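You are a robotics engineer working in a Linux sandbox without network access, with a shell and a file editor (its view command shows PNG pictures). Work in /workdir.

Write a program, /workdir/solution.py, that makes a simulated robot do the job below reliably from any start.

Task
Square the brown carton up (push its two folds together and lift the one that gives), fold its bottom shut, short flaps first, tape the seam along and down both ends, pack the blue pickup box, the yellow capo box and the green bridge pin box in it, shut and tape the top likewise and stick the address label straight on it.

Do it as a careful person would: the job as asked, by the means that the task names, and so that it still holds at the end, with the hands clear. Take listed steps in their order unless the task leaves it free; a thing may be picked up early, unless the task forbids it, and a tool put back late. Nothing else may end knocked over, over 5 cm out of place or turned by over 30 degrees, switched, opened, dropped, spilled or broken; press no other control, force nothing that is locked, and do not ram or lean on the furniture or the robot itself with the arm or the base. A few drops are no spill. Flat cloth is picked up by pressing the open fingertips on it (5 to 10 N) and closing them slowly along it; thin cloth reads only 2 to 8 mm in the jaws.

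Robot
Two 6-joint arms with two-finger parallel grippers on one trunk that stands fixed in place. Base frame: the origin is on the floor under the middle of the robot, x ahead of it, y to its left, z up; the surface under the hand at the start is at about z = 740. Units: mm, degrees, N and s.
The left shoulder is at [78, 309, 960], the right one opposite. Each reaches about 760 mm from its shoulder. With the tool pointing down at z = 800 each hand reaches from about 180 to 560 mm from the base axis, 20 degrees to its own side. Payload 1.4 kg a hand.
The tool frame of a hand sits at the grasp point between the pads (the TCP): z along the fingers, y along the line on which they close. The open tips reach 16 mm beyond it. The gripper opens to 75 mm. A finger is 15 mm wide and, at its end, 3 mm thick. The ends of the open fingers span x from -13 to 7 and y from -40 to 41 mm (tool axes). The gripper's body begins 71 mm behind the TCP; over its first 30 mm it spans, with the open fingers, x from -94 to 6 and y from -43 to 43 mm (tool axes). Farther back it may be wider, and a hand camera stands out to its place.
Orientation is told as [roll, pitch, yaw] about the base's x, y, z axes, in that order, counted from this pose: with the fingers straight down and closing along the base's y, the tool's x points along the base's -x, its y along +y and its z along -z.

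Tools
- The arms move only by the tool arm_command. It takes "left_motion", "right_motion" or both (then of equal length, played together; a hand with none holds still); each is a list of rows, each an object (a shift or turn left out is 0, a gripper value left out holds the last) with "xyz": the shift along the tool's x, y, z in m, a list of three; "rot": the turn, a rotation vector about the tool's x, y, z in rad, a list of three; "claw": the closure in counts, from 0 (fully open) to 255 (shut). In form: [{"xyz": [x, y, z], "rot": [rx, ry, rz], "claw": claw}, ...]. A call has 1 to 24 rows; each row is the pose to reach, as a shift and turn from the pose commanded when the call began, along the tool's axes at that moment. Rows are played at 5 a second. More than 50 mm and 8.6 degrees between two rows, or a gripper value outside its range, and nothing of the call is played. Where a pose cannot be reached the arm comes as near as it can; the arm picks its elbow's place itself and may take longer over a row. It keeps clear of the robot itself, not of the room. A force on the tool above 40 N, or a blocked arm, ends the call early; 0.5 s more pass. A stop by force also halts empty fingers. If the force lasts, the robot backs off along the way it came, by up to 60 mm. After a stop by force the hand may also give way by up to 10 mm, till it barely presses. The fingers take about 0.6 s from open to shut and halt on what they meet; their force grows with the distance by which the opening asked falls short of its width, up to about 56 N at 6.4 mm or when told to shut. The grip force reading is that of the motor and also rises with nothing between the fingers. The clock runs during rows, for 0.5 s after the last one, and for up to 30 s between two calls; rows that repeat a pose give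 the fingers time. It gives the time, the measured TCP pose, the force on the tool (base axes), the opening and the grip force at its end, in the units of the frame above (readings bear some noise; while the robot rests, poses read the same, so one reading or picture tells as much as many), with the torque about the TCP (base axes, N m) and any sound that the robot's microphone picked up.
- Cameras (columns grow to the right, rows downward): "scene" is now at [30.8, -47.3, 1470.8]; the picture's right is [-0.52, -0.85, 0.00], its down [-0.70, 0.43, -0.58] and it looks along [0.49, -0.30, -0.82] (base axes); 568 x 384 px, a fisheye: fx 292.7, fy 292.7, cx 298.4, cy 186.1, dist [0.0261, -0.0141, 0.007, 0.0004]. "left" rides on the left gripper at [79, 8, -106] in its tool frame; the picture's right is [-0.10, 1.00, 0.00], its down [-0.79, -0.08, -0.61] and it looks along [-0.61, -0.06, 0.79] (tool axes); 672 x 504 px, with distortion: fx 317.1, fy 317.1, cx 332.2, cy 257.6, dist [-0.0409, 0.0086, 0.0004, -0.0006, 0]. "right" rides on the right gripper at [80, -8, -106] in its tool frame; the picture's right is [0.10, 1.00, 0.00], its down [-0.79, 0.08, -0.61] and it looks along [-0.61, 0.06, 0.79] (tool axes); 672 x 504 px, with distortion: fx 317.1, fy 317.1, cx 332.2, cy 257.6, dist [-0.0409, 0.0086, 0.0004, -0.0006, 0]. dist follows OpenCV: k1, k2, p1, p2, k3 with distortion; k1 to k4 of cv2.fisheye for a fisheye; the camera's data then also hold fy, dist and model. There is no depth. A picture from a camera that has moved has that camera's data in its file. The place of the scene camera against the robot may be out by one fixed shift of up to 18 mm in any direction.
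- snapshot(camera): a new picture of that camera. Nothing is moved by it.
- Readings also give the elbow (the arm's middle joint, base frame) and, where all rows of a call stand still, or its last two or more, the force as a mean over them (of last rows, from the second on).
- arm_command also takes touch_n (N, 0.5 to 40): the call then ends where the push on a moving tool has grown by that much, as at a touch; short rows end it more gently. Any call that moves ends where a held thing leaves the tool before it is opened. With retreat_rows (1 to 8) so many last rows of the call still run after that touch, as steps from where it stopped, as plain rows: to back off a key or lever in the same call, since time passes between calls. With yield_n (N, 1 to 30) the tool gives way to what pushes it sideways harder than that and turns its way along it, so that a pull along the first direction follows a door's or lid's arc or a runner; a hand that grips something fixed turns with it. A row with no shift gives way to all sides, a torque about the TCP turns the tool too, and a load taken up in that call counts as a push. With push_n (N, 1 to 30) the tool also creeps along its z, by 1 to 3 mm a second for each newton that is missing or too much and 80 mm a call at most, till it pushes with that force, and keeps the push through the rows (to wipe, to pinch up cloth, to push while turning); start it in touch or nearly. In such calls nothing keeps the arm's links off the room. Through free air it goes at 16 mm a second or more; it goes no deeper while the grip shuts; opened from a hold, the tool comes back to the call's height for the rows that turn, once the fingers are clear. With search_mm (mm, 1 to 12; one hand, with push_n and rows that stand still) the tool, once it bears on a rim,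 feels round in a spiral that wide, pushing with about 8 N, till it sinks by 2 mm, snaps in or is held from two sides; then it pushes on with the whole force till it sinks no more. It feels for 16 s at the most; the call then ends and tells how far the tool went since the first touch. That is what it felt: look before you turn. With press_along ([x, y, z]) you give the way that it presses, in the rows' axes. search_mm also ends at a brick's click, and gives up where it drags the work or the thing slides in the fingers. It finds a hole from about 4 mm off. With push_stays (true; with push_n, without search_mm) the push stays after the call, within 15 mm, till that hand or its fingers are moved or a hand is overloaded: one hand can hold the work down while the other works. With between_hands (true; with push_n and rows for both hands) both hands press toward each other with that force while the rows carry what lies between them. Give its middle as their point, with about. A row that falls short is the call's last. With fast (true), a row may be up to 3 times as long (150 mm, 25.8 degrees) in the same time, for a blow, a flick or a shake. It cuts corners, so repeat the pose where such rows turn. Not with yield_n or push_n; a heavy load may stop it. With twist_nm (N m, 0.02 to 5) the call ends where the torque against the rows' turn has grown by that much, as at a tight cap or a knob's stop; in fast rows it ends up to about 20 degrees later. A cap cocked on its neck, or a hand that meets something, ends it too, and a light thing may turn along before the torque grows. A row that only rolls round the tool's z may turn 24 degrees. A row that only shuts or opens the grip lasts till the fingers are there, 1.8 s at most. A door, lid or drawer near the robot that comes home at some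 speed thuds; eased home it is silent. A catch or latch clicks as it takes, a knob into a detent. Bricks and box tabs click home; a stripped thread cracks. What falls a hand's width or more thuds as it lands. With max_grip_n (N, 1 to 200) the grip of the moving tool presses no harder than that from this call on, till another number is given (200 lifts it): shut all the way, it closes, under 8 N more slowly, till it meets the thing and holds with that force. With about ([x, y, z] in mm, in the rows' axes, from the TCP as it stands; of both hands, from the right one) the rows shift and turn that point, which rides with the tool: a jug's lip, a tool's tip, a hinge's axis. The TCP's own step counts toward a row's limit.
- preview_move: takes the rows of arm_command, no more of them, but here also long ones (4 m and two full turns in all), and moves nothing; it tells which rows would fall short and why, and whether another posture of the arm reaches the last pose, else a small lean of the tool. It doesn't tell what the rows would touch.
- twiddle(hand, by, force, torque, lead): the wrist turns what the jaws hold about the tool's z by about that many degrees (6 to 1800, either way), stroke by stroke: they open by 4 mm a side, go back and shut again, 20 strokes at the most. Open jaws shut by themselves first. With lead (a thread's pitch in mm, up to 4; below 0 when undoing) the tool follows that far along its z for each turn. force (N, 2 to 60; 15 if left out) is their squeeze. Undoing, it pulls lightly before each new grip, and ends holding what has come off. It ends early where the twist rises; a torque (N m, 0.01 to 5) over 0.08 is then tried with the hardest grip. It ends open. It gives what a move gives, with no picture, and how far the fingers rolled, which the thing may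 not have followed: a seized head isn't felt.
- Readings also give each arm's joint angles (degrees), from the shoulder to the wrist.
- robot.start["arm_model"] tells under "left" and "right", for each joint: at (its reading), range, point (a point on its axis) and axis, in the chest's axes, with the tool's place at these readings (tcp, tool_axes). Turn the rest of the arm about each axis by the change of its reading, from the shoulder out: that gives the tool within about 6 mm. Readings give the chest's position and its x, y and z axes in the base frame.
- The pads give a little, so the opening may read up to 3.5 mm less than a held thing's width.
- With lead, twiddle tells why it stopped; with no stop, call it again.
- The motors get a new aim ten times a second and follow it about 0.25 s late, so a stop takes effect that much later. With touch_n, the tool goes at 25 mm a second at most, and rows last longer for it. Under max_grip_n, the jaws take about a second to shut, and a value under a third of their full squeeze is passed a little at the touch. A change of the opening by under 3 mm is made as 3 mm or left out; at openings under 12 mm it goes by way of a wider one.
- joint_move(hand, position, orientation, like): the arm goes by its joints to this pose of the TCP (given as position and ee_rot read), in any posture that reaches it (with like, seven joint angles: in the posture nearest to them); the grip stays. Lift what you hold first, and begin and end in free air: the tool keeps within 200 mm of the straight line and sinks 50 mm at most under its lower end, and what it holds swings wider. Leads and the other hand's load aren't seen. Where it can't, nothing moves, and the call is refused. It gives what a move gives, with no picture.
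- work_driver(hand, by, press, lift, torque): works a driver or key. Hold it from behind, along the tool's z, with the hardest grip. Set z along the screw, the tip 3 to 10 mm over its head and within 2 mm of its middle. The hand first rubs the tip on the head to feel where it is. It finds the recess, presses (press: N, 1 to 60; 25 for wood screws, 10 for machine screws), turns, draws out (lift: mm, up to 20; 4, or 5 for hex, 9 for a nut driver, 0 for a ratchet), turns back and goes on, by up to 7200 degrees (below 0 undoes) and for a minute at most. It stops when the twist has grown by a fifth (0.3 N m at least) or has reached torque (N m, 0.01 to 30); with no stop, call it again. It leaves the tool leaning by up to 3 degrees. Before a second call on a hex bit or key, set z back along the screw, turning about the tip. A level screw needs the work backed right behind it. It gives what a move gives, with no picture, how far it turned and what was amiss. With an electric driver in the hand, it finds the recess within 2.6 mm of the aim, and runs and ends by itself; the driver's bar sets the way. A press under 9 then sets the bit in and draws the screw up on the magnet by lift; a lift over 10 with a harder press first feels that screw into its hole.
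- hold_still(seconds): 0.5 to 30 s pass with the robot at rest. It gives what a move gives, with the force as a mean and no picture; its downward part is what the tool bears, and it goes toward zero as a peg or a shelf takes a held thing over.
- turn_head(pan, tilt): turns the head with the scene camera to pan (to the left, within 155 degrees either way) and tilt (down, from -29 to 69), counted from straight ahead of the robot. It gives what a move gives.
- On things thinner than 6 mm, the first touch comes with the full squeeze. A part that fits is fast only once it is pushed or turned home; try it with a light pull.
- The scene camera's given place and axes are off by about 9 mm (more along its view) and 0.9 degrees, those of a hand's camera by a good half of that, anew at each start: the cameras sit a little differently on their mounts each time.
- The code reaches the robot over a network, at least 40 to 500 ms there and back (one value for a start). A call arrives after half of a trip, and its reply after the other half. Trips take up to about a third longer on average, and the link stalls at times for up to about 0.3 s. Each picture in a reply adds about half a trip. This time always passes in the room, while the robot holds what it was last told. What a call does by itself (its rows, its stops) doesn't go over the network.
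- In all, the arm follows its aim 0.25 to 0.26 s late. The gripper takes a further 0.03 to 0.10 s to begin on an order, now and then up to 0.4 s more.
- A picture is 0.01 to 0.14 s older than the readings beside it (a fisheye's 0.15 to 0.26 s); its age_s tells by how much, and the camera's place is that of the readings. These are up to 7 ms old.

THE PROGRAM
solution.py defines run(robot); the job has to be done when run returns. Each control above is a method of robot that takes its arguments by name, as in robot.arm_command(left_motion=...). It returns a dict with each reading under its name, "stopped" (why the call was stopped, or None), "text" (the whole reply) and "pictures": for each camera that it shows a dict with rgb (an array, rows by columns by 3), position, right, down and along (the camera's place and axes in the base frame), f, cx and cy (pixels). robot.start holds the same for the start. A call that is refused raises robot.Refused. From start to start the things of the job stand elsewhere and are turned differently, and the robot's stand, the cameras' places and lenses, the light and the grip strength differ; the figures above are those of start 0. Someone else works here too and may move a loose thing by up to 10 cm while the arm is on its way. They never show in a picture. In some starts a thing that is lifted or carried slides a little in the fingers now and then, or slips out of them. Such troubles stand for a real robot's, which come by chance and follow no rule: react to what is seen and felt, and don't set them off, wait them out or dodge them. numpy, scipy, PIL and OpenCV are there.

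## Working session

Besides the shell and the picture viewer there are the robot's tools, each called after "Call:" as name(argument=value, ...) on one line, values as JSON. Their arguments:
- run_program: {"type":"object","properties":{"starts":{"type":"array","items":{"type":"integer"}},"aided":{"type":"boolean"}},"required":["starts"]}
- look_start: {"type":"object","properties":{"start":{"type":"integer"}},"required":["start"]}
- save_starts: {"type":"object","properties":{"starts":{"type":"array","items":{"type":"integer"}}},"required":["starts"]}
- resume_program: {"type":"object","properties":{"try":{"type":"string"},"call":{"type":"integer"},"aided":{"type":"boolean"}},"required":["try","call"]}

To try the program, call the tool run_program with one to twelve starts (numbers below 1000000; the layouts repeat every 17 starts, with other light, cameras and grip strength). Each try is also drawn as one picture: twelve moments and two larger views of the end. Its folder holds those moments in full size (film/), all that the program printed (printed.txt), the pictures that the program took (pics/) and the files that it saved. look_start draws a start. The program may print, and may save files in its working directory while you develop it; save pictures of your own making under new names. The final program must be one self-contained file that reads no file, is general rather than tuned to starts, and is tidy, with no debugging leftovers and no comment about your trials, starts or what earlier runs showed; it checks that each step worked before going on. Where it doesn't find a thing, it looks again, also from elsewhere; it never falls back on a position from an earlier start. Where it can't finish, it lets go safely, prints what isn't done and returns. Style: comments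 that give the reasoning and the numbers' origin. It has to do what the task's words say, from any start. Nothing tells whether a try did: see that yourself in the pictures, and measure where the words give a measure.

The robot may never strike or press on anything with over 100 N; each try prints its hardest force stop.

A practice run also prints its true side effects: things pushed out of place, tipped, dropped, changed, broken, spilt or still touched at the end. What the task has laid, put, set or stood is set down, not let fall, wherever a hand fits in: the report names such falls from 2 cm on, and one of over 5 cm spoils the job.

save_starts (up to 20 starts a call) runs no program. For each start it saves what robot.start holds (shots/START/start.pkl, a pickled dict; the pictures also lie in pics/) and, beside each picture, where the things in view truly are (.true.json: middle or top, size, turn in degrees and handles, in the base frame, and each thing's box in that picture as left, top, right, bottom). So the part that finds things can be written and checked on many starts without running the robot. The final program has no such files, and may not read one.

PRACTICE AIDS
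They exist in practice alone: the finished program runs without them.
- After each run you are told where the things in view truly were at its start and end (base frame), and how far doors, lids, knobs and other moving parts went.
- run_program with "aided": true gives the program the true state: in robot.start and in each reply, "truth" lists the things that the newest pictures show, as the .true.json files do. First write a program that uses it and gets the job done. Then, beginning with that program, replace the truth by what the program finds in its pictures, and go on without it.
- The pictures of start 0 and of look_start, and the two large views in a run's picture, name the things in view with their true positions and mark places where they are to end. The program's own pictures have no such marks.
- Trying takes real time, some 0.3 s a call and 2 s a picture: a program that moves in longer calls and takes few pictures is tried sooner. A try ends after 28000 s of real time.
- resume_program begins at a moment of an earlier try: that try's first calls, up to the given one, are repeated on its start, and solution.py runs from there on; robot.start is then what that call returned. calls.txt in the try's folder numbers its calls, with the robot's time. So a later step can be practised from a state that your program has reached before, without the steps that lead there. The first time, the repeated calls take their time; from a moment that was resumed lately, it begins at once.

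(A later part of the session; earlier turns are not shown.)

Call:
run_program(starts=[174,170,172,173,175,176,165,179], aided=true)

```text
start 174: the program ran to its end; ended at 1682 s after 988 calls; force stops 0; side effects: none; picture: runs/120_start174/film.png
truly, at the start (base frame, mm): brown carton middle [376.0, -22.0, 742.0], turned -88.0 degrees; blue pickup box middle [379.0, 268.0, 758.0], turned -40.0 degrees; brown carton inside top [332.0, -23.0, 818.0], turned -88.0 degrees; yellow capo box middle [353.0, 153.0, 754.0], turned -171.0 degrees; green bridge pin box middle [542.0, 133.0, 753.0], turned -126.0 degrees; address label middle [647.0, 233.0, 815.0], turned -104.0 degrees; brown carton front bottom flap middle [288.0, -24.0, 742.0], turned to 0.0 degrees (shut 90.0, open 0.0); brown carton left bottom flap middle [291.0, 11.0, 748.0], turned to 0.0 degrees (shut 90.0, open 0.0); brown carton back bottom flap middle [292.0, -174.0, 751.0], turned to 0.0 degrees (shut 90.0, open 0.0); brown carton left wall middle [375.0, 13.0, 748.0], turned to 2.0 degrees (shut 90.0, open 0.0); brown carton back wall middle [381.0, -172.0, 751.0], turned to 178.0 degrees (shut 90.0, open 0.0); brown carton left top flap middle [460.0, 16.0, 748.0], turned to 0.0 degrees (shut 90.0, open 0.0); brown carton front top flap middle [465.0, -19.0, 742.0], turned to 0.0 degrees (shut 90.0, open 0.0); brown carton back top flap middle [469.0, -169.0, 751.0], turned to 0.0 degrees (shut 90.0, open 0.0); knurled brass nut middle [306.0, 400.0, 756.0], turned -90.0 degrees; chrome dome knob middle [360.0, 390.0, 749.0], turned -90.0 degrees
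truly, at the end (base frame, mm): brown carton middle [477.0, -164.0, 792.0], turned -48.0 degrees; address label middle [421.0, -224.0, 845.0], turned -138.0 degrees; brown carton back top flap middle [395.0, -246.0, 843.0], turned to 90.1 degrees (shut 90.0, open 0.0); brown carton back wall middle [367.0, -271.0, 792.0], turned to 92.6 degrees (shut 90.0, open 0.0); brown carton right top flap middle [470.0, -274.0, 839.0], turned to 89.9 degrees (shut 90.0, open 0.0); brown carton left top flap middle [374.0, -162.0, 839.0], turned to 90.9 degrees (shut 90.0, open 0.0); brown carton front top flap middle [448.0, -189.0, 843.0], turned to 90.2 degrees (shut 90.0, open 0.0); brown carton right wall middle [496.0, -301.0, 792.0], turned to 87.4 degrees (shut 90.0, open 0.0); brown carton back bottom flap middle [395.0, -246.0, 742.0], turned to 90.0 degrees (shut 90.0, open 0.0); brown carton left wall middle [347.0, -134.0, 792.0], turned to 87.4 degrees (shut 90.0, open 0.0); bass side tuner middle [331.0, -600.0, 766.0], turned -90.0 degrees; treble side tuner middle [405.0, -600.0, 766.0], turned -90.0 degrees; bass side tuner middle [332.0, -655.0, 766.0], turned -90.0 degrees; treble side tuner middle [405.0, -655.0, 766.0], turned -90.0 degrees; red tape gun middle [564.0, -436.0, 769.0], turned -11.0 degrees; tuner block middle [368.0, -657.0, 756.0], turned -90.0 degrees
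truly, parts that move: brown carton front bottom flap turns from 90 (shut) to 0 (open) degrees: 0 at the start, -2.1 to 90.4 on the way, 89.9 at the end; brown carton left bottom flap turns from 90 (shut) to 0 (open) degrees: 0 at the start, 0 to 165 on the way, 89.7 at the end; brown carton back bottom flap turns from 90 (shut) to 0 (open) degrees: 0 at the start, -15.3 to 90.3 on the way, 90 at the end; brown carton left wall turns from 90 (shut) to 0 (open) degrees: 2 at the start, 2 to 135 on the way, 87.4 at the end; brown carton back wall turns from 90 (shut) to 0 (open) degrees: 178 at the start, 45 to 178 on the way, 92.6 at the end; brown carton left top flap turns from 90 (shut) to 0 (open) degrees: 0 at the start, 0 to 166.2 on the way, 90.9 at the end; brown carton front top flap turns from 90 (shut) to 0 (open) degrees: 0 at the start, -9.9 to 90.3 on the way, 90.2 at the end; brown carton back top flap turns from 90 (shut) to 0 (open) degrees: 0 at the start, -0.6 to 90.3 on the way, 90.1 at the end
the left hand has no proper hold of the blue pickup box; letting go and looking again
END None

start 170: the program ran to its end; ended at 1606 s after 944 calls; force stops 0; side effects: none; picture: runs/120_start170/film.png
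truly, at the start (base frame, mm): brown carton middle [316.0, -141.0, 742.0], turned -73.0 degrees; blue pickup box middle [301.0, 97.0, 758.0], turned 33.0 degrees; brown carton inside top [274.0, -154.0, 818.0], turned -73.0 degrees; yellow capo box middle [437.0, 114.0, 754.0], turned 108.0 degrees; green bridge pin box middle [465.0, 1.0, 753.0], turned -165.0 degrees; address label middle [571.0, 99.0, 815.0], turned -75.0 degrees; brown carton back wall middle [361.0, -284.0, 751.0], turned to 178.0 degrees (shut 90.0, open 0.0); knurled brass nut middle [256.0, 350.0, 756.0], turned -90.0 degrees; brown carton back bottom flap middle [276.0, -310.0, 751.0], turned to 0.0 degrees (shut 90.0, open 0.0); chrome dome knob middle [310.0, 360.0, 749.0], turned -90.0 degrees; new potentiometer middle [363.0, 367.0, 758.0], turned -90.0 degrees; brown carton front bottom flap middle [232.0, -167.0, 742.0], turned to 0.0 degrees (shut 90.0, open 0.0); brown carton back top flap middle [446.0, -257.0, 751.0], turned to 0.0 degrees (shut 90.0, open 0.0); brown carton left wall middle [306.0, -107.0, 748.0], turned to 2.0 degrees (shut 90.0, open 0.0); knurled brass nut middle [256.0, 300.0, 756.0], turned -90.0 degrees; brown carton left bottom flap middle [225.0, -132.0, 748.0], turned to 0.0 degrees (shut 90.0, open 0.0)
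truly, at the end (base frame, mm): brown carton middle [480.0, -167.0, 792.0], turned -54.0 degrees; address label middle [419.0, -217.0, 845.0], turned -145.0 degrees; brown carton back top flap middle [391.0, -240.0, 843.0], turned to 90.1 degrees (shut 90.0, open 0.0); brown carton back wall middle [360.0, -263.0, 792.0], turned to 92.6 degrees (shut 90.0, open 0.0); brown carton right top flap middle [462.0, -275.0, 839.0], turned to 89.9 degrees (shut 90.0, open 0.0); brown carton left top flap middle [378.0, -154.0, 838.0], turned to 91.5 degrees (shut 90.0, open 0.0); brown carton front top flap middle [449.0, -190.0, 843.0], turned to 90.2 degrees (shut 90.0, open 0.0); brown carton right wall middle [486.0, -305.0, 792.0], turned to 87.4 degrees (shut 90.0, open 0.0); brown carton back bottom flap middle [391.0, -240.0, 742.0], turned to 90.0 degrees (shut 90.0, open 0.0); knurled brass nut middle [256.0, 250.0, 756.0], turned -90.0 degrees; chrome dome knob middle [310.0, 240.0, 749.0], turned -90.0 degrees; brown carton left wall middle [354.0, -125.0, 792.0], turned to 87.4 degrees (shut 90.0, open 0.0); new potentiometer middle [363.0, 231.0, 758.0], turned -90.0 degrees; knurled brass nut middle [256.0, 300.0, 756.0], turned -90.0 degrees; cream coil cover middle [422.0, 230.0, 749.0], turned -90.0 degrees; chrome dome knob middle [310.0, 300.0, 749.0], turned -90.0 degrees
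truly, parts that move: brown carton back wall turns from 90 (shut) to 0 (open) degrees: 178 at the start, 45 to 178 on the way, 92.6 at the end; brown carton back bottom flap turns from 90 (shut) to 0 (open) degrees: 0 at the start, -13.8 to 90.3 on the way, 90 at the end; brown carton front bottom flap turns from 90 (shut) to 0 (open) degrees: 0 at the start, -2.1 to 90.3 on the way, 89.9 at the end; brown carton back top flap turns from 90 (shut) to 0 (open) degrees: 0 at the start, -0.2 to 90.4 on the way, 90.1 at the end; brown carton left wall turns from 90 (shut) to 0 (open) degrees: 2 at the start, 2 to 135 on the way, 87.4 at the end; brown carton left bottom flap turns from 90 (shut) to 0 (open) degrees: 0 at the start, 0 to 165.5 on the way, 89.7 at the end; brown carton left top flap turns from 90 (shut) to 0 (open) degrees: 0 at the start, 0 to 166.6 on the way, 91.5 at the end; brown carton front top flap turns from 90 (shut) to 0 (open) degrees: 0 at the start, -9.6 to 90.3 on the way, 90.2 at the end
no way to move the green bridge pin box; letting go and looking again
no way to move the green bridge pin box; letting go and looking again
END None

start 172: the program ran to its end; ended at 1731 s after 1014 calls; force stops 0; side effects: none; picture: runs/120_start172/film.png
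truly, at the start (base frame, mm): brown carton middle [414.0, -90.0, 742.0], turned -88.0 degrees; blue pickup box middle [367.0, 196.0, 758.0], turned -94.0 degrees; brown carton inside top [370.0, -91.0, 818.0], turned -88.0 degrees; yellow capo box middle [480.0, 97.0, 754.0], turned -87.0 degrees; green bridge pin box middle [575.0, 79.0, 753.0], turned -49.0 degrees; address label middle [700.0, 173.0, 815.0], turned -105.0 degrees; brown carton back bottom flap middle [329.0, -242.0, 751.0], turned to 0.0 degrees (shut 90.0, open 0.0); brown carton back wall middle [418.0, -240.0, 751.0], turned to 178.0 degrees (shut 90.0, open 0.0); brown carton front bottom flap middle [325.0, -92.0, 742.0], turned to 0.0 degrees (shut 90.0, open 0.0); brown carton left bottom flap middle [328.0, -57.0, 748.0], turned to 0.0 degrees (shut 90.0, open 0.0); brown carton left wall middle [413.0, -55.0, 748.0], turned to 2.0 degrees (shut 90.0, open 0.0); brown carton back top flap middle [507.0, -237.0, 751.0], turned to 0.0 degrees (shut 90.0, open 0.0); brown carton front top flap middle [503.0, -87.0, 742.0], turned to 0.0 degrees (shut 90.0, open 0.0); brown carton left top flap middle [498.0, -52.0, 748.0], turned to 0.0 degrees (shut 90.0, open 0.0); knurled brass nut middle [356.0, 450.0, 756.0], turned -90.0 degrees; knurled brass nut middle [356.0, 400.0, 756.0], turned -90.0 degrees
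truly, at the end (base frame, mm): brown carton middle [487.0, -169.0, 792.0], turned -53.0 degrees; address label middle [426.0, -213.0, 845.0], turned -143.0 degrees; brown carton back top flap middle [392.0, -235.0, 843.0], turned to 90.2 degrees (shut 90.0, open 0.0); brown carton back wall middle [362.0, -258.0, 792.0], turned to 88.3 degrees (shut 90.0, open 0.0); brown carton right top flap middle [470.0, -272.0, 839.0], turned to 91.0 degrees (shut 90.0, open 0.0); brown carton left top flap middle [379.0, -156.0, 838.0], turned to 91.6 degrees (shut 90.0, open 0.0); brown carton front top flap middle [457.0, -192.0, 843.0], turned to 90.3 degrees (shut 90.0, open 0.0); brown carton right wall middle [492.0, -303.0, 792.0], turned to 91.7 degrees (shut 90.0, open 0.0); brown carton back bottom flap middle [392.0, -235.0, 742.0], turned to 90.0 degrees (shut 90.0, open 0.0); brown carton left wall middle [357.0, -125.0, 792.0], turned to 91.7 degrees (shut 90.0, open 0.0); red tape gun middle [506.0, -412.0, 769.0], turned -3.0 degrees; knurled brass nut middle [356.0, 350.0, 756.0], turned -90.0 degrees; bass side tuner middle [381.0, -650.0, 766.0], turned -90.0 degrees; chrome dome knob middle [410.0, 340.0, 749.0], turned -90.0 degrees; new potentiometer middle [463.0, 331.0, 758.0], turned -90.0 degrees; knurled brass nut middle [356.0, 400.0, 756.0], turned -90.0 degrees
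truly, parts that move: brown carton back bottom flap turns from 90 (shut) to 0 (open) degrees: 0 at the start, -14 to 90.4 on the way, 90 at the end; brown carton back wall turns from 90 (shut) to 0 (open) degrees: 178 at the start, 45 to 178 on the way, 88.3 at the end; brown carton front bottom flap turns from 90 (shut) to 0 (open) degrees: 0 at the start, -2.9 to 90.3 on the way, 89.9 at the end; brown carton left bottom flap turns from 90 (shut) to 0 (open) degrees: 0 at the start, 0 to 167.6 on the way, 89.7 at the end; brown carton left wall turns from 90 (shut) to 0 (open) degrees: 2 at the start, 2 to 135 on the way, 91.7 at the end; brown carton back top flap turns from 90 (shut) to 0 (open) degrees: 0 at the start, 0 to 90.4 on the way, 90.2 at the end; brown carton front top flap turns from 90 (shut) to 0 (open) degrees: 0 at the start, -10.7 to 90.4 on the way, 90.3 at the end; brown carton left top flap turns from 90 (shut) to 0 (open) degrees: 0 at the start, 0 to 165.2 on the way, 91.6 at the end
END None

start 173: the program ran to its end; ended at 1741 s after 966 calls; force stops 0; side effects: none; picture: runs/120_start173/film.png
truly, at the start (base frame, mm): brown carton middle [345.0, -100.0, 742.0], turned -76.0 degrees; blue pickup box middle [238.0, 213.0, 758.0], turned -95.0 degrees; brown carton inside top [302.0, -110.0, 818.0], turned -76.0 degrees; yellow capo box middle [369.0, 104.0, 754.0], turned -88.0 degrees; green bridge pin box middle [474.0, 131.0, 753.0], turned 139.0 degrees; address label middle [580.0, 146.0, 815.0], turned -96.0 degrees; cream coil cover middle [372.0, 330.0, 749.0], turned -90.0 degrees; new potentiometer middle [313.0, 331.0, 758.0], turned -90.0 degrees; brown carton left bottom flap middle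 [254.0, -86.0, 748.0], turned to 0.0 degrees (shut 90.0, open 0.0); brown carton left wall middle [337.0, -65.0, 748.0], turned to 2.0 degrees (shut 90.0, open 0.0); cream coil cover middle [430.0, 330.0, 749.0], turned -90.0 degrees; brown carton front bottom flap middle [259.0, -121.0, 742.0], turned to 0.0 degrees (shut 90.0, open 0.0); chrome dome knob middle [260.0, 340.0, 749.0], turned -90.0 degrees; cream coil cover middle [488.0, 330.0, 749.0], turned -90.0 degrees; brown carton left top flap middle [419.0, -45.0, 748.0], turned to 0.0 degrees (shut 90.0, open 0.0); brown carton back wall middle [381.0, -245.0, 751.0], turned to 178.0 degrees (shut 90.0, open 0.0)
truly, at the end (base frame, mm): brown carton middle [479.0, -172.0, 792.0], turned -55.0 degrees; address label middle [416.0, -220.0, 845.0], turned -146.0 degrees; brown carton back top flap middle [388.0, -243.0, 843.0], turned to 90.1 degrees (shut 90.0, open 0.0); brown carton back wall middle [357.0, -265.0, 792.0], turned to 92.5 degrees (shut 90.0, open 0.0); brown carton right top flap middle [459.0, -280.0, 839.0], turned to 90.1 degrees (shut 90.0, open 0.0); brown carton left top flap middle [377.0, -157.0, 838.0], turned to 92.2 degrees (shut 90.0, open 0.0); red tape gun middle [342.0, -467.0, 769.0], turned 5.0 degrees; brown carton front top flap middle [448.0, -194.0, 843.0], turned to 90.2 degrees (shut 90.0, open 0.0); brown carton right wall middle [482.0, -310.0, 792.0], turned to 87.5 degrees (shut 90.0, open 0.0); brown carton back bottom flap middle [388.0, -243.0, 742.0], turned to 90.0 degrees (shut 90.0, open 0.0); brown carton left wall middle [354.0, -127.0, 792.0], turned to 87.5 degrees (shut 90.0, open 0.0); new potentiometer middle [313.0, 331.0, 758.0], turned -90.0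 degrees; chrome dome knob middle [260.0, 340.0, 749.0], turned -90.0 degrees; cream coil cover middle [372.0, 330.0, 749.0], turned -90.0 degrees; treble side tuner middle [305.0, -650.0, 766.0], turned -90.0 degrees; bass side tuner middle [231.0, -650.0, 766.0], turned -90.0 degrees
truly, parts that move: brown carton left bottom flap turns from 90 (shut) to 0 (open) degrees: 0 at the start, 0 to 166.3 on the way, 89.7 at the end; brown carton left wall turns from 90 (shut) to 0 (open) degrees: 2 at the start, 2 to 135 on the way, 87.5 at the end; brown carton front bottom flap turns from 90 (shut) to 0 (open) degrees: 0 at the start, -2.5 to 90.4 on the way, 89.9 at the end; brown carton left top flap turns from 90 (shut) to 0 (open) degrees: 0 at the start, -5.4 to 166.1 on the way, 92.2 at the end; brown carton back wall turns from 90 (shut) to 0 (open) degrees: 178 at the start, 45 to 178 on the way, 92.5 at the end; brown carton front top flap turns from 90 (shut) to 0 (open) degrees: 0 at the start, -9.6 to 90.4 on the way, 90.2 at the end; brown carton back bottom flap turns from 90 (shut) to 0 (open) degrees: 0 at the start, -13.5 to 90.3 on the way, 90 at the end; brown carton right bottom flap turns from 90 (shut) to 0 (open) degrees: -0 at the start, -0 to 165.7 on the way, 89.7 at the end
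END None

start 175: the program ran to its end; ended at 1766 s after 988 calls; force stops 0; side effects: none; picture: runs/120_start175/film.png
truly, at the start (base frame, mm): brown carton middle [351.0, -13.0, 742.0], turned -79.0 degrees; blue pickup box middle [277.0, 197.0, 758.0], turned -77.0 degrees; brown carton inside top [307.0, -22.0, 818.0], turned -79.0 degrees; yellow capo box middle [381.0, 208.0, 754.0], turned -127.0 degrees; green bridge pin box middle [529.0, 238.0, 753.0], turned 121.0 degrees; address label middle [626.0, 159.0, 815.0], turned -79.0 degrees; brown carton left bottom flap middle [261.0, 5.0, 748.0], turned to 0.0 degrees (shut 90.0, open 0.0); brown carton front bottom flap middle [264.0, -30.0, 742.0], turned to 0.0 degrees (shut 90.0, open 0.0); brown carton left wall middle [345.0, 21.0, 748.0], turned to 2.0 degrees (shut 90.0, open 0.0); brown carton back bottom flap middle [292.0, -177.0, 751.0], turned to 0.0 degrees (shut 90.0, open 0.0); brown carton back wall middle [379.0, -161.0, 751.0], turned to 178.0 degrees (shut 90.0, open 0.0); chrome dome knob middle [310.0, 340.0, 749.0], turned -90.0 degrees; new potentiometer middle [363.0, 331.0, 758.0], turned -90.0 degrees; knurled brass nut middle [256.0, 350.0, 756.0], turned -90.0 degrees; cream coil cover middle [422.0, 330.0, 749.0], turned -90.0 degrees; brown carton left top flap middle [428.0, 37.0, 748.0], turned to 0.0 degrees (shut 90.0, open 0.0)
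truly, at the end (base frame, mm): brown carton middle [490.0, -159.0, 792.0], turned -54.0 degrees; address label middle [426.0, -206.0, 845.0], turned -145.0 degrees; brown carton back top flap middle [400.0, -232.0, 843.0], turned to 90.1 degrees (shut 90.0, open 0.0); brown carton back wall middle [369.0, -254.0, 792.0], turned to 92.6 degrees (shut 90.0, open 0.0); brown carton right top flap middle [472.0, -267.0, 839.0], turned to 90.3 degrees (shut 90.0, open 0.0); brown carton left top flap middle [387.0, -146.0, 838.0], turned to 91.2 degrees (shut 90.0, open 0.0); brown carton front top flap middle [459.0, -181.0, 843.0], turned to 90.2 degrees (shut 90.0, open 0.0); brown carton right wall middle [495.0, -297.0, 792.0], turned to 87.4 degrees (shut 90.0, open 0.0); brown carton left wall middle [364.0, -116.0, 792.0], turned to 87.4 degrees (shut 90.0, open 0.0); red tape gun middle [490.0, -489.0, 769.0], turned -1.0 degrees; chrome dome knob middle [310.0, 340.0, 749.0], turned -90.0 degrees; knurled brass nut middle [256.0, 350.0, 756.0], turned -90.0 degrees; new potentiometer middle [363.0, 331.0, 758.0], turned -90.0 degrees; bass side tuner middle [281.0, -650.0, 766.0], turned -90.0 degrees; treble side tuner middle [355.0, -650.0, 766.0], turned -90.0 degrees; cream coil cover middle [422.0, 330.0, 749.0], turned -90.0 degrees
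truly, parts that move: brown carton left bottom flap turns from 90 (shut) to 0 (open) degrees: 0 at the start, 0 to 163.9 on the way, 89.7 at the end; brown carton front bottom flap turns from 90 (shut) to 0 (open) degrees: 0 at the start, -2.8 to 90.3 on the way, 89.9 at the end; brown carton left wall turns from 90 (shut) to 0 (open) degrees: 2 at the start, 2 to 135 on the way, 87.4 at the end; brown carton back bottom flap turns from 90 (shut) to 0 (open) degrees: 0 at the start, -13.4 to 90.3 on the way, 90 at the end; brown carton back wall turns from 90 (shut) to 0 (open) degrees: 178 at the start, 45 to 178 on the way, 92.6 at the end; brown carton left top flap turns from 90 (shut) to 0 (open) degrees: 0 at the start, 0 to 166.5 on the way, 91.2 at the end; brown carton front top flap turns from 90 (shut) to 0 (open) degrees: 0 at the start, -10.1 to 90.3 on the way, 90.2 at the end; brown carton back top flap turns from 90 (shut) to 0 (open) degrees: 0 at the start, 0 to 90.4 on the way, 90.1 at the end
END None

start 176: the program ran to its end; ended at 1909 s after 1011 calls; force stops 0; side effects: none; picture: runs/120_start176/film.png
truly, at the start (base frame, mm): brown carton middle [501.0, -102.0, 742.0], turned -91.0 degrees; blue pickup box middle [381.0, 182.0, 758.0], turned 156.0 degrees; brown carton inside top [457.0, -102.0, 818.0], turned -91.0 degrees; yellow capo box middle [551.0, 184.0, 754.0], turned -86.0 degrees; green bridge pin box middle [416.0, 75.0, 753.0], turned -168.0 degrees; address label middle [628.0, 100.0, 815.0], turned -90.0 degrees; knurled brass nut middle [306.0, 300.0, 756.0], turned -90.0 degrees; chrome dome knob middle [360.0, 290.0, 749.0], turned -90.0 degrees; brown carton front bottom flap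 middle [412.0, -101.0, 742.0], turned to 0.0 degrees (shut 90.0, open 0.0); new potentiometer middle [413.0, 281.0, 758.0], turned -90.0 degrees; brown carton left bottom flap middle [417.0, -66.0, 748.0], turned to 0.0 degrees (shut 90.0, open 0.0); brown carton back bottom flap middle [410.0, -251.0, 751.0], turned to 0.0 degrees (shut 90.0, open 0.0); knurled brass nut middle [306.0, 350.0, 756.0], turned -90.0 degrees; cream coil cover middle [472.0, 280.0, 749.0], turned -90.0 degrees; nut rail middle [306.0, 350.0, 747.0], turned -90.0 degrees; chrome dome knob middle [360.0, 350.0, 749.0], turned -90.0 degrees
truly, at the end (base frame, mm): brown carton middle [488.0, -162.0, 792.0], turned -53.0 degrees; address label middle [426.0, -210.0, 845.0], turned -143.0 degrees; brown carton back top flap middle [399.0, -236.0, 843.0], turned to 90.1 degrees (shut 90.0, open 0.0); brown carton back wall middle [369.0, -259.0, 792.0], turned to 92.5 degrees (shut 90.0, open 0.0); brown carton right top flap middle [471.0, -270.0, 839.0], turned to 90.0 degrees (shut 90.0, open 0.0); brown carton left top flap middle [386.0, -150.0, 837.0], turned to 93.0 degrees (shut 90.0, open 0.0); brown carton front top flap middle [457.0, -184.0, 843.0], turned to 90.2 degrees (shut 90.0, open 0.0); brown carton right wall middle [495.0, -300.0, 792.0], turned to 87.5 degrees (shut 90.0, open 0.0); brown carton back bottom flap middle [399.0, -236.0, 742.0], turned to 90.0 degrees (shut 90.0, open 0.0); brown carton left wall middle [361.0, -121.0, 792.0], turned to 87.5 degrees (shut 90.0, open 0.0); knurled brass nut middle [306.0, 300.0, 756.0], turned -90.0 degrees; red tape gun middle [457.0, -511.0, 769.0], turned 3.0 degrees; chrome dome knob middle [360.0, 290.0, 749.0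], turned -90.0 degrees; new potentiometer middle [413.0, 281.0, 758.0], turned -90.0 degrees; knurled brass nut middle [306.0, 350.0, 756.0], turned -90.0 degrees; nut rail middle [306.0, 350.0, 747.0], turned -90.0 degrees
truly, parts that move: brown carton front bottom flap turns from 90 (shut) to 0 (open) degrees: 0 at the start, -2.5 to 90.3 on the way, 89.9 at the end; brown carton left bottom flap turns from 90 (shut) to 0 (open) degrees: 0 at the start, 0 to 164.9 on the way, 89.7 at the end; brown carton back bottom flap turns from 90 (shut) to 0 (open) degrees: 0 at the start, -15.5 to 90.3 on the way, 90 at the end; brown carton left wall turns from 90 (shut) to 0 (open) degrees: 2 at the start, 2 to 135 on the way, 87.5 at the end; brown carton left top flap turns from 90 (shut) to 0 (open) degrees: 0 at the start, -1.4 to 166 on the way, 93 at the end; brown carton front top flap turns from 90 (shut) to 0 (open) degrees: 0 at the start, -11.2 to 90.4 on the way, 90.2 at the end; brown carton back wall turns from 90 (shut) to 0 (open) degrees: 178 at the start, 45 to 178 on the way, 92.5 at the end; brown carton right bottom flap turns from 90 (shut) to 0 (open) degrees: -0 at the start, -0 to 162.6 on the way, 89.7 at the end
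stopped in row 4 (left hand): the held thing left the tool; the commanded pose is now the measured one; letting go and looking again
stopped in row 5 (right hand): the held thing left the tool; the commanded pose is now the measured one; letting go and looking again
END None

start 165: the program ran to its end; ended at 1648 s after 1004 calls; force stops 0; side effects: none; picture: runs/120_start165/film.png
truly, at the start (base frame, mm): brown carton middle [431.0, -73.0, 742.0], turned -81.0 degrees; blue pickup box middle [359.0, 181.0, 758.0], turned -84.0 degrees; brown carton inside top [387.0, -80.0, 818.0], turned -81.0 degrees; yellow capo box middle [439.0, 126.0, 754.0], turned -92.0 degrees; green bridge pin box middle [531.0, 121.0, 753.0], turned 115.0 degrees; address label middle [653.0, 152.0, 815.0], turned -55.0 degrees; brown carton left bottom flap middle [341.0, -52.0, 748.0], turned to 0.0 degrees (shut 90.0, open 0.0); brown carton front bottom flap middle [343.0, -88.0, 742.0], turned to 0.0 degrees (shut 90.0, open 0.0); brown carton left wall middle [425.0, -38.0, 748.0], turned to 2.0 degrees (shut 90.0, open 0.0); brown carton back bottom flap middle [367.0, -235.0, 751.0], turned to 0.0 degrees (shut 90.0, open 0.0); knurled brass nut middle [356.0, 350.0, 756.0], turned -90.0 degrees; chrome dome knob middle [410.0, 340.0, 749.0], turned -90.0 degrees; brown carton back wall middle [455.0, -221.0, 751.0], turned to 178.0 degrees (shut 90.0, open 0.0); new potentiometer middle [463.0, 331.0, 758.0], turned -90.0 degrees; brown carton left top flap middle [509.0, -24.0, 748.0], turned to 0.0 degrees (shut 90.0, open 0.0); brown carton front top flap middle [518.0, -58.0, 742.0], turned to 0.0 degrees (shut 90.0, open 0.0)
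truly, at the end (base frame, mm): brown carton middle [482.0, -175.0, 792.0], turned -55.0 degrees; address label middle [420.0, -224.0, 845.0], turned -145.0 degrees; brown carton back top flap middle [391.0, -246.0, 843.0], turned to 90.0 degrees (shut 90.0, open 0.0); brown carton back wall middle [360.0, -268.0, 792.0], turned to 92.5 degrees (shut 90.0, open 0.0); brown carton right top flap middle [462.0, -282.0, 839.0], turned to 89.8 degrees (shut 90.0, open 0.0); brown carton left top flap middle [380.0, -160.0, 838.0], turned to 92.3 degrees (shut 90.0, open 0.0); brown carton front top flap middle [451.0, -196.0, 843.0], turned to 90.1 degrees (shut 90.0, open 0.0); brown carton right wall middle [485.0, -313.0, 792.0], turned to 87.5 degrees (shut 90.0, open 0.0); brown carton back bottom flap middle [391.0, -246.0, 742.0], turned to 90.0 degrees (shut 90.0, open 0.0); brown carton left wall middle [357.0, -129.0, 792.0], turned to 87.5 degrees (shut 90.0, open 0.0); red tape gun middle [511.0, -444.0, 769.0], turned 19.0 degrees; knurled brass nut middle [356.0, 350.0, 756.0], turned -90.0 degrees; bass side tuner middle [381.0, -650.0, 766.0], turned -90.0 degrees; chrome dome knob middle [410.0, 340.0, 749.0], turned -90.0 degrees; treble side tuner middle [455.0, -650.0, 766.0], turned -90.0 degrees; new potentiometer middle [463.0, 331.0, 758.0], turned -90.0 degrees
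truly, parts that move: brown carton left bottom flap turns from 90 (shut) to 0 (open) degrees: 0 at the start, 0 to 164.2 on the way, 89.7 at the end; brown carton front bottom flap turns from 90 (shut) to 0 (open) degrees: 0 at the start, -2.4 to 90.3 on the way, 89.9 at the end; brown carton left wall turns from 90 (shut) to 0 (open) degrees: 2 at the start, 2 to 135 on the way, 87.5 at the end; brown carton back bottom flap turns from 90 (shut) to 0 (open) degrees: 0 at the start, -13.2 to 90.3 on the way, 90 at the end; brown carton back wall turns from 90 (shut) to 0 (open) degrees: 178 at the start, 45 to 178 on the way, 92.5 at the end; brown carton left top flap turns from 90 (shut) to 0 (open) degrees: 0 at the start, -1.4 to 166.3 on the way, 92.3 at the end; brown carton front top flap turns from 90 (shut) to 0 (open) degrees: 0 at the start, -9.8 to 90.2 on the way, 90.1 at the end; brown carton back top flap turns from 90 (shut) to 0 (open) degrees: 0 at the start, 0 to 90.4 on the way, 90 at the end
the right hand has no proper hold of the green bridge pin box; letting go and looking again
END None

start 179: the program ran to its end; ended at 2154 s after 1115 calls; force stops 0; side effects: none; picture: runs/120_start179/film.png
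truly, at the start (base frame, mm): blue pickup box middle [211.0, -10.0, 758.0], turned 137.0 degrees; brown carton inside top [254.0, -196.0, 818.0], turned -92.0 degrees; yellow capo box middle [297.0, 115.0, 754.0], turned -56.0 degrees; green bridge pin box middle [393.0, 60.0, 753.0], turned -94.0 degrees; address label middle [541.0, 80.0, 815.0], turned -86.0 degrees; new potentiometer middle [313.0, 367.0, 758.0], turned -90.0 degrees; chrome dome knob middle [260.0, 360.0, 749.0], turned -90.0 degrees; brown carton back wall middle [294.0, -347.0, 751.0], turned to 178.0 degrees (shut 90.0, open 0.0); knurled brass nut middle [206.0, 350.0, 756.0], turned -90.0 degrees; bare single coil middle [372.0, 345.0, 749.0], turned -90.0 degrees; brown carton back top flap middle [383.0, -349.0, 751.0], turned to 0.0 degrees (shut 90.0, open 0.0); new potentiometer middle [313.0, 299.0, 758.0], turned -90.0 degrees; chrome dome knob middle [260.0, 300.0, 749.0], turned -90.0 degrees; brown carton back bottom flap middle [206.0, -344.0, 751.0], turned to 0.0 degrees (shut 90.0, open 0.0); knurled brass nut middle [206.0, 300.0, 756.0], turned -90.0 degrees; brown carton left wall middle [300.0, -162.0, 748.0], turned to 2.0 degrees (shut 90.0, open 0.0)
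truly, at the end (base frame, mm): brown carton middle [468.0, -206.0, 792.0], turned -71.0 degrees; address label middle [398.0, -235.0, 845.0], turned -162.0 degrees; brown carton back top flap middle [360.0, -248.0, 843.0], turned to 90.1 degrees (shut 90.0, open 0.0); brown carton right top flap middle [419.0, -303.0, 839.0], turned to 89.8 degrees (shut 90.0, open 0.0); brown carton back wall middle [324.0, -261.0, 792.0], turned to 91.7 degrees (shut 90.0, open 0.0); brown carton front top flap middle [432.0, -218.0, 843.0], turned to 90.1 degrees (shut 90.0, open 0.0); brown carton right wall middle [433.0, -339.0, 792.0], turned to 88.3 degrees (shut 90.0, open 0.0); brown carton left top flap middle [372.0, -163.0, 838.0], turned to 92.0 degrees (shut 90.0, open 0.0); new potentiometer middle [313.0, 231.0, 758.0], turned -90.0 degrees; brown carton left wall middle [359.0, -128.0, 792.0], turned to 88.3 degrees (shut 90.0, open 0.0); chrome dome knob middle [260.0, 240.0, 749.0], turned -90.0 degrees; cream coil cover middle [372.0, 230.0, 749.0], turned -90.0 degrees; knurled brass nut middle [206.0, 250.0, 756.0], turned -90.0 degrees; red tape gun middle [399.0, -567.0, 769.0], turned 7.0 degrees; cream coil cover middle [430.0, 230.0, 749.0], turned -90.0 degrees; new potentiometer middle [313.0, 299.0, 758.0], turned -90.0 degrees
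truly, parts that move: brown carton back wall turns from 90 (shut) to 0 (open) degrees: 178 at the start, 45 to 178 on the way, 91.7 at the end; brown carton back top flap turns from 90 (shut) to 0 (open) degrees: 0 at the start, 0 to 90.4 on the way, 90.1 at the end; brown carton back bottom flap turns from 90 (shut) to 0 (open) degrees: 0 at the start, -14.3 to 90.3 on the way, 90 at the end; brown carton left wall turns from 90 (shut) to 0 (open) degrees: 2 at the start, 2 to 135 on the way, 88.3 at the end; brown carton left top flap turns from 90 (shut) to 0 (open) degrees: 0 at the start, 0 to 166.2 on the way, 92 at the end; brown carton left bottom flap turns from 90 (shut) to 0 (open) degrees: 0 at the start, 0 to 162.6 on the way, 89.7 at the end; brown carton front top flap turns from 90 (shut) to 0 (open) degrees: 0 at the start, -10.3 to 90.3 on the way, 90.1 at the end; brown carton front bottom flap turns from 90 (shut) to 0 (open) degrees: 0 at the start, -1.8 to 90.3 on the way, 89.9 at the end
stopped in row 17 (right hand): the held thing left the tool; the commanded pose is now the measured one; letting go and looking again
END None
```

```bash
cd /workdir && ls runs | tail -12 && grep "^tape" runs/120_*/log.txt | cut -c1-220 | head -60
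```

```text
119_start160
119_start161
119_start162
119_start163
120_start165
120_start170
120_start172
120_start173
120_start174
120_start175
120_start176
120_start179
runs/120_start165/log.txt:tape [1.0, 1.0, 1.0] [True, True, True] Counter({'rip': 13, 'snap': 1})
runs/120_start165/log.txt:tape [1.0, 1.0, 1.0] [True, True, True] Counter({'rip': 26, 'snap': 2})
runs/120_start170/log.txt:tape [1.0, 1.0, 1.0] [True, True, True] Counter({'rip': 12, 'snap': 1})
runs/120_start170/log.txt:tape [1.0, 1.0, 1.0] [True, True, True] Counter({'rip': 27, 'snap': 3})
runs/120_start172/log.txt:tape [1.0, 1.0, 1.0] [True, True, True] Counter({'rip': 14, 'snap': 1})
runs/120_start172/log.txt:tape [1.0, 1.0, 1.0] [True, True, True] Counter({'rip': 27, 'snap': 2})
runs/120_start173/log.txt:tape [1.0, 1.0, 1.0] [True, True, True] Counter({'rip': 14, 'snap': 1})
runs/120_start173/log.txt:tape [1.0, 1.0, 1.0] [True, True, True] Counter({'rip': 31, 'snap': 5})
runs/120_start174/log.txt:tape [1.0, 1.0, 1.0] [True, True, True] Counter({'rip': 13, 'snap': 1})
runs/120_start174/log.txt:tape [1.0, 1.0, 1.0] [True, True, True] Counter({'rip': 27, 'snap': 2})
runs/120_start175/log.txt:tape [1.0, 1.0, 1.0] [True, True, True] Counter({'rip': 13, 'snap': 1})
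runs/120_start175/log.txt:tape [1.0, 1.0, 1.0] [True, True, True] Counter({'rip': 26, 'snap': 2})
runs/120_start176/log.txt:tape [1.0, 1.0, 1.0] [True, True, True] Counter({'rip': 14, 'snap': 1})
runs/120_start176/log.txt:tape [1.0, 1.0, 1.0] [True, True, True] Counter({'rip': 29, 'snap': 3, 'thud': 1})
runs/120_start179/log.txt:tape [1.0, 1.0, 1.0] [True, True, True] Counter({'rip': 13, 'snap': 1})
runs/120_start179/log.txt:tape [1.0, 1.0, 1.0] [True, True, True] Counter({'rip': 28, 'snap': 3})
```

```bash
cd /workdir && export OMP_NUM_THREADS=1 OPENBLAS_NUM_THREADS=1 && cat tmp/walls.py | head -60; cat dev/final.py
```

```text
# walls.py run... : the end walls, straightened (2.5 px/mm), from the looks after the top was taped
from off import *
import glob,re
def straight(view,carton,sign,px=2.6):
    way=carton.way; across=np.cross(way,Z)
    w,h=np.meshgrid(np.arange(-45,45,1/px)*-sign,np.arange(58,-58,-1/px))
    P=carton.middle+sign*(LONG/2+CARD)*way+w[...,None]*across+h[...,None]*Z
    uv=view.pixels(P).astype(np.float32)
    im=cv2.remap(view.rgb,uv[...,0],uv[...,1],cv2.INTER_CUBIC).astype(float)
    im=np.clip(im*150/np.percentile(im[40:-40,:,0],60),0,255).astype(np.uint8).copy()
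    for mm in (0,25,50,75,100): y=int((58-FACE+mm)*px); cv2.line(im,(0,y),(14,y),(0,255,255),1)
    return im
out=[]
for run in sys.argv[1:]:
    log=open(f'/workdir/runs/{run}/log.txt').read()
    n=int(re.search(r'== (\d+) (place the carton to )?stick the label',log).group(1))
    ks=[int(f[-8:-4]) for f in sorted(glob.glob(f'/workdir/runs/{run}/q*.pkl')) if n-5<=int(f[-8:-4])<=n]
    job,views=shot(run,*ks)[:2]
    st=loads(pickle.load(open(f'/workdir/runs/{run}/states.pkl','rb'))[n][1])['job']
    row=[]
    for sign in (-1,1):
        c=st.carton; mid=c.middle+sign*LONG/2*c.way
        v=max(views,key=lambda v: (unit(v.p-mid)@(sign*c.way))/np.linalg.norm(v.p-mid))
        row.append(straight(v,c,sign))
    im=np.hstack(row); cv2.putText(im,run[4:],(20,20),0,0.6,(255,255,255),2); out.append(im)
while len(out)%3: out.append(out[0]*0)
cv2.imwrite('/workdir/tmp/walls.png',np.vstack([np.hstack(out[i:i+3]) for i in range(0,len(out),3)])[...,::-1])
# final.py [out]: the program without the dev hooks, and a check for unused names
import glob,sys,ast,re,collections
text=''.join(open(f).read() for f in sorted(glob.glob('/workdir/src/*.py')))
text=''.join(l for l in text.splitlines(True) if not l.rstrip().endswith('#dev'))
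assert 'DEV' not in text and '#dev' not in text
open(sys.argv[1] if len(sys.argv)>1 else '/workdir/solution.py','w').write(text)
tree=ast.parse(text); print(len(text.splitlines()),'lines, longest',max(map(len,text.splitlines())))
loads=collections.Counter(n.id for n in ast.walk(tree) if isinstance(n,ast.Name) and isinstance(n.ctx,ast.Load))
attrs=collections.Counter(n.attr for n in ast.walk(tree) if isinstance(n,ast.Attribute) and isinstance(n.ctx,ast.Load))
for n in tree.body:
    names=[a.asname or a.name for a in n.names] if isinstance(n,(ast.Import,ast.ImportFrom)) else [n.name] if isinstance(n,(ast.FunctionDef,ast.ClassDef)) else [x.id for t in n.targets for x in ast.walk(t) if isinstance(x,ast.Name)] if isinstance(n,ast.Assign) else []
    for k in names:
        if not loads[k] and k!='run': print('unused global',k)
    if isinstance(n,ast.ClassDef):
        for m in n.body:
            if isinstance(m,ast.FunctionDef) and not m.name.startswith('__') and not attrs[m.name]: print('unused method',n.name,m.name)
for a in {n.attr for n in ast.walk(tree) if isinstance(n,ast.Attribute) and isinstance(n.ctx,ast.Store)}:
    if not attrs[a]: print('attribute never read',a)
for f in ast.walk(tree):
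    if isinstance(f,ast.FunctionDef):
        L={n.id for n in ast.walk(f) if isinstance(n,ast.Name) and isinstance(n.ctx,ast.Load)}
        S={n.id for n in ast.walk(f) if isinstance(n,ast.Name) and isinstance(n.ctx,ast.Store)}|{a.arg for a in f.args.args}
        for k in S-L-{'_','self'}: print('unused local',f.name,k)
        # default arguments that are never given
import builtins
defined={n.id for n in ast.walk(tree) if isinstance(n,ast.Name) and isinstance(n.ctx,ast.Store)}|{n.name for n in ast.walk(tree) if isinstance(n,(ast.FunctionDef,ast.ClassDef))}|{a.arg for a in ast.walk(tree) if isinstance(a,ast.arg)}|{(a.asname or a.name) for n in ast.walk(tree) if isinstance(n,(ast.Import,ast.ImportFrom)) for a in n.names}|{h.name for h in ast.walk(tree) if isinstance(h,ast.ExceptHandler)}|set(dir(builtins))
print('undefined',set(loads)-defined)
print([l.strip()[:110] for l in text.splitlines() if re.search(r'#.*\b(run|runs|trial|tried|start \d|layout|earlier)\b',l)])
```

```bash
cd /workdir && export OMP_NUM_THREADS=1 OPENBLAS_NUM_THREADS=1 && dev/py tmp/walls.py 120_start165 120_start170 120_start172 120_start173 120_start174 120_start175 120_start176 120_start179; python3 dev/final.py; ls -la solution.py; cat src/i_run.py
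```

```text
3034 lines, longest 153
unused local span _along
unused local span _roll
unused local lay _dip
undefined set()
["LEG = 50.0                  # the tape runs so far down the ends, as on the leaflet; the two strips don't quit", 'self.eases = {}                         # how well the carton can be taped at the places tried so far', "# By the steps' names: how often each was tried and broken off, and at which places of the carton it is hopele"]
-rw-r--r-- 1 agent agent 168914 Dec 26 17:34 solution.py


# --------------------------------------------------------------------- the job

MOST_TRIES = 7      # of one step


class Job(Packer):
    """Chooses each step by what it sees, so that one that failed comes up again."""

    def __init__(self, robot):
        super().__init__(robot)
        # By the steps' names: how often each was tried and broken off, and at which places of the carton it is hopeless.
        self.tries, self.failures, self.hopeless = collections.Counter(), collections.Counter(), collections.defaultdict(list)

    def by_try(self, name, *values):
        """The value for this try of a step; the last one holds for all later tries."""
        return values[min(self.tries[name], len(values) - 1)]

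    def parking(self, which):
        name, goal = f"move the gun for the {which}", self.gun_spot()
        due = gun_apart(self.gun, goal) > self.by_try(name, 20, 35, 50, 70, 100, np.inf) or self.gun_room(self.gun) < 2 or propped(self.gun)
        yield name, due, lambda: self.shift_gun(goal)

    def clearing(self):
        """The steps that take boxes out of the way: the left hand needs 6 cm beside the carton."""
        there = self.spot(self.carton.folded(90).placed(0, 0, 0, BOTTOM_UP), *FOR_SHORT_FLAPS, without=BOXES)
        zone = [Block(there.middle * [1, 1, 0] + TABLE * Z, rot_z(yaw_of(there.R)), [LONG + 120, WIDE + 30, 200])]
        for name, box in self.boxes.items():
            yield f"move the {name}", self.tries[f"move the {name}"] < 2 and room_between([box], zone) < 0, lambda: self.relay(name, zone)

    def in_place(self, name, due, step, where, fussy=False, awkward=lambda goal: False):
        """A step. If it is fussy, or hopeless as things stand, the carton is first moved to where that step goes best."""
        placing, self.dead_ends = "place the carton to " + name, self.hopeless[name] if due else []
        if due and self.tries[placing] < 2 * fussy + len(self.dead_ends):
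            goal = where(self.carton)
            yield placing, off_place(self.carton, goal) > (15 if self.dead_ends else 35) or awkward(goal), lambda: self.place(goal)
        yield name, due, step

    def closing(self, end):
        """The steps that shut and tape an end: the name of each, whether it is due, and how to do it."""
        carton, which = self.carton, "top" if end > 0 else "bottom"
        angles = {side: carton.flaps[side, end] for side in carton.SIDES}

        def hard_to_tape(goal):
            here, there = (self.taping(place, self.things(["gun"]))[0] for place in (carton, goal))
            return here < min(0.2, there - 0.2)

        yield from self.parking(which)
        if max(angles["front"], angles["back"]) < 30:
            for arm in (self.right, self.left):
                yield from self.in_place(f"fold the {arm.name} {which} flap", angles[arm.name] < 66, lambda: self.fold_short(arm), self.mid_table)
            for side in ("left", "right"):      # below 80 degrees, a short flap jams the long ones
                name = f"crease the {side} {which} flap"
                yield from self.in_place(name, angles[side] < self.by_try(name, 180, 82, 76), lambda: self.crease(side), self.spot_for_long_flaps)
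        for side in (carton.far_side, carton.near_side):
            name = f"fold the {side} {which} flap"
            yield from self.in_place(name, angles[side] < self.by_try(name, 41, 35, 30), lambda: self.fold_long(side), self.spot_for_long_flaps, True)
        yield from self.in_place(f"tape the {which}", True, self.tape, self.spot_for_tape, True, hard_to_tape)

    def steps(self):
        """All steps that are left, in their order."""
        carton, self.dead_ends = self.carton, []

        def turning(roll):
            name = f"turn the carton from {carton.roll} to {roll} degrees"
            if carton.roll == (roll + 90) % 360 and not (self.taped and (self.tries[name] > 3 or self.hopeless[name])):
                step = functools.partial(self.stand_up, roll, self.by_try(name, 0.3, 0.6, 0.9))
            else:
                step = functools.partial(self.tip_over, roll, self.by_try(name, 0.25, -0.5))
            return self.in_place(name, carton.roll != roll, step, self.mid_table)

        name = "move the carton away from the table's edge"
        brink = carton.square > 45 and carton.middle[0] < self.front + 45
        yield name, brink and self.tries[name] < 4, lambda: self.place(self.mid_table(carton))
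        for name, box in self.boxes.items():
            step = f"lay the {name} flat"
            yield step, askew(box) and not carton.holds(box.p) and self.tries[step] < 3, lambda: self.relay(name)
        if not self.taped:
            if carton.roll == LYING:
                yield from self.parking("bottom")
                yield from self.clearing()
                name = "square the carton up"
                yield name, carton.square < self.by_try(name, 74, 74, 55), lambda: self.square_up(self.by_try(name, 0, 0, 1.3, -1.3, 0, 2.5, -2.5))
            yield from turning(BOTTOM_UP)
            yield from self.closing(-1)
        if 1 not in self.taped:
            yield from turning(UPRIGHT)
            for name in BOXES:
                step = "pack the " + name
                yield from self.in_place(step, name not in self.packed, lambda: self.pack(name, self.tries[step] < 4), self.mid_table)
                if len(self.packed) == 1 and self.tries["make room"] < 3:
                    yield from self.in_place("make room", self.behind_seam(self.contents()[name])[1] > -19, lambda: self.shove(name), self.mid_table)
            yield from self.closing(1)
        yield from self.in_place("stick the label on", not self.stuck, self.stick_label, self.spot_for_tape)
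        yield from self.in_place("smooth the label", not self.smoothed, self.smooth_label, self.spot_for_tape)
        if gun_apart(self.gun, self.gun_home) > 25:
            name = "make room for the gun"
            crowded = room_between(carton.blocks(), gun_blocks(self.gun_home)) < 35
            yield name, self.tries[name] < 2 and crowded, lambda: self.place(self.spot(carton, *FOR_SHORT_FLAPS))
            yield "put the gun back", True, lambda: self.shift_gun(self.gun_home)

    def back_off(self, arm):
        """Moves a hand that is close to something by 5 cm, to where it has most room."""
        other = self.other(arm)
        shape, around = self.shape(arm), self.around(other=(self.shape(other), other.goal))
        ways = [arm.goal.shifted(50 * unit(up * Z - back * arm.goal.R[:, 2] + out * X))
                for up, back, out in ((0.3, 1, 0), (1, 1, 0), (1, 0, 0), (1, 0, 0.6))]
        ways = [way for way in ways if arm.room(way) > 0]
        if ways and around.spare(shape, arm.goal) < 15:
            self.body.move({arm: max(ways, key=lambda way: around.spare(shape, way))}, speed=50)

    def let_go(self):
        """After a step was broken off: slackens the arms, backs them off, and sets down what they carry."""
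        body = self.body

        def slacken(arm):
            body.move({arm: arm.pose})
            if arm.load is not None:
                body.grip({arm: 0})
                if arm.width < 12:      # what it held has slipped out
                    arm.load, arm.weight, self.held = None, 0.0, None if arm is self.right else self.held

        def release(arm):
            if arm.load is None:
                body.grip({arm: max(arm.width + 12, 20)}, max_grip_n=200)

        def withdraw(arm):
            if arm.load is None:
                self.travel({arm: lookout(arm)}, exact=False)

        for step, arm in itertools.product((slacken, release, self.back_off, withdraw), self.out_first()):
            with contextlib.suppress(Trouble, body.robot.Refused):      # the next move may still come off
                step(arm)
        for arm in body.arms:
            if self.held and arm is self.right:
                self.put_gun_down()
            elif arm.load is not None:
                take = self.carried[2]
                self.travel({arm: over(take)})
                self.put(arm, take, over(take).p - take.p)

    def work(self):
        """Does the job. Returns the step that it gave up on, if any."""
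        name, shaken = None, 0
        while True:
            try:
                if shaken:
                    self.let_go()
                self.watch(thoroughly=shaken)
                name, step = next(((name, step) for name, due, step in self.steps() if due), (None, None))
                if not name or self.tries[name] >= MOST_TRIES:
                    return name
                self.tries[name] += 1
                DEV.step(self, name)  #dev
                shaken = 0
                step()
                if self.expected:
                    self.carton, self.expected = self.expected, self.carton
            except (Trouble, self.body.robot.Refused) as trouble:
                print(f"{trouble}; letting go and looking again")
                DEV.note(DEV.n, 'TROUBLE', trouble)  #dev
                self.failures[name] += not shaken
                if isinstance(trouble, Unreachable) or not shaken and self.failures[name] % 3 == 0:
                    self.hopeless[name].append(self.carton)
                shaken += 1
                if shaken > 4:
                    return "get its hands free"

    def undone(self):
        return [stage for stage, done in (("square the carton up, fold its bottom shut and tape it", -1 in self.taped),
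                                          *(("pack the " + name, name in self.packed) for name in BOXES),
                                          ("shut and tape the top", 1 in self.taped), ("stick the label on", self.smoothed)) if not done]


def run(robot):
    job = Job(robot)
    try:
        job.survey()
        failed = job.work()
    except (Trouble, robot.Refused) as trouble:
        failed = f"look the station over ({trouble})"
    if failed:
        print(f"The robot could not {failed}. Not done: {'; '.join(job.undone() or [failed])}.")
    else:
        print("The carton is packed, taped and labelled.")
```

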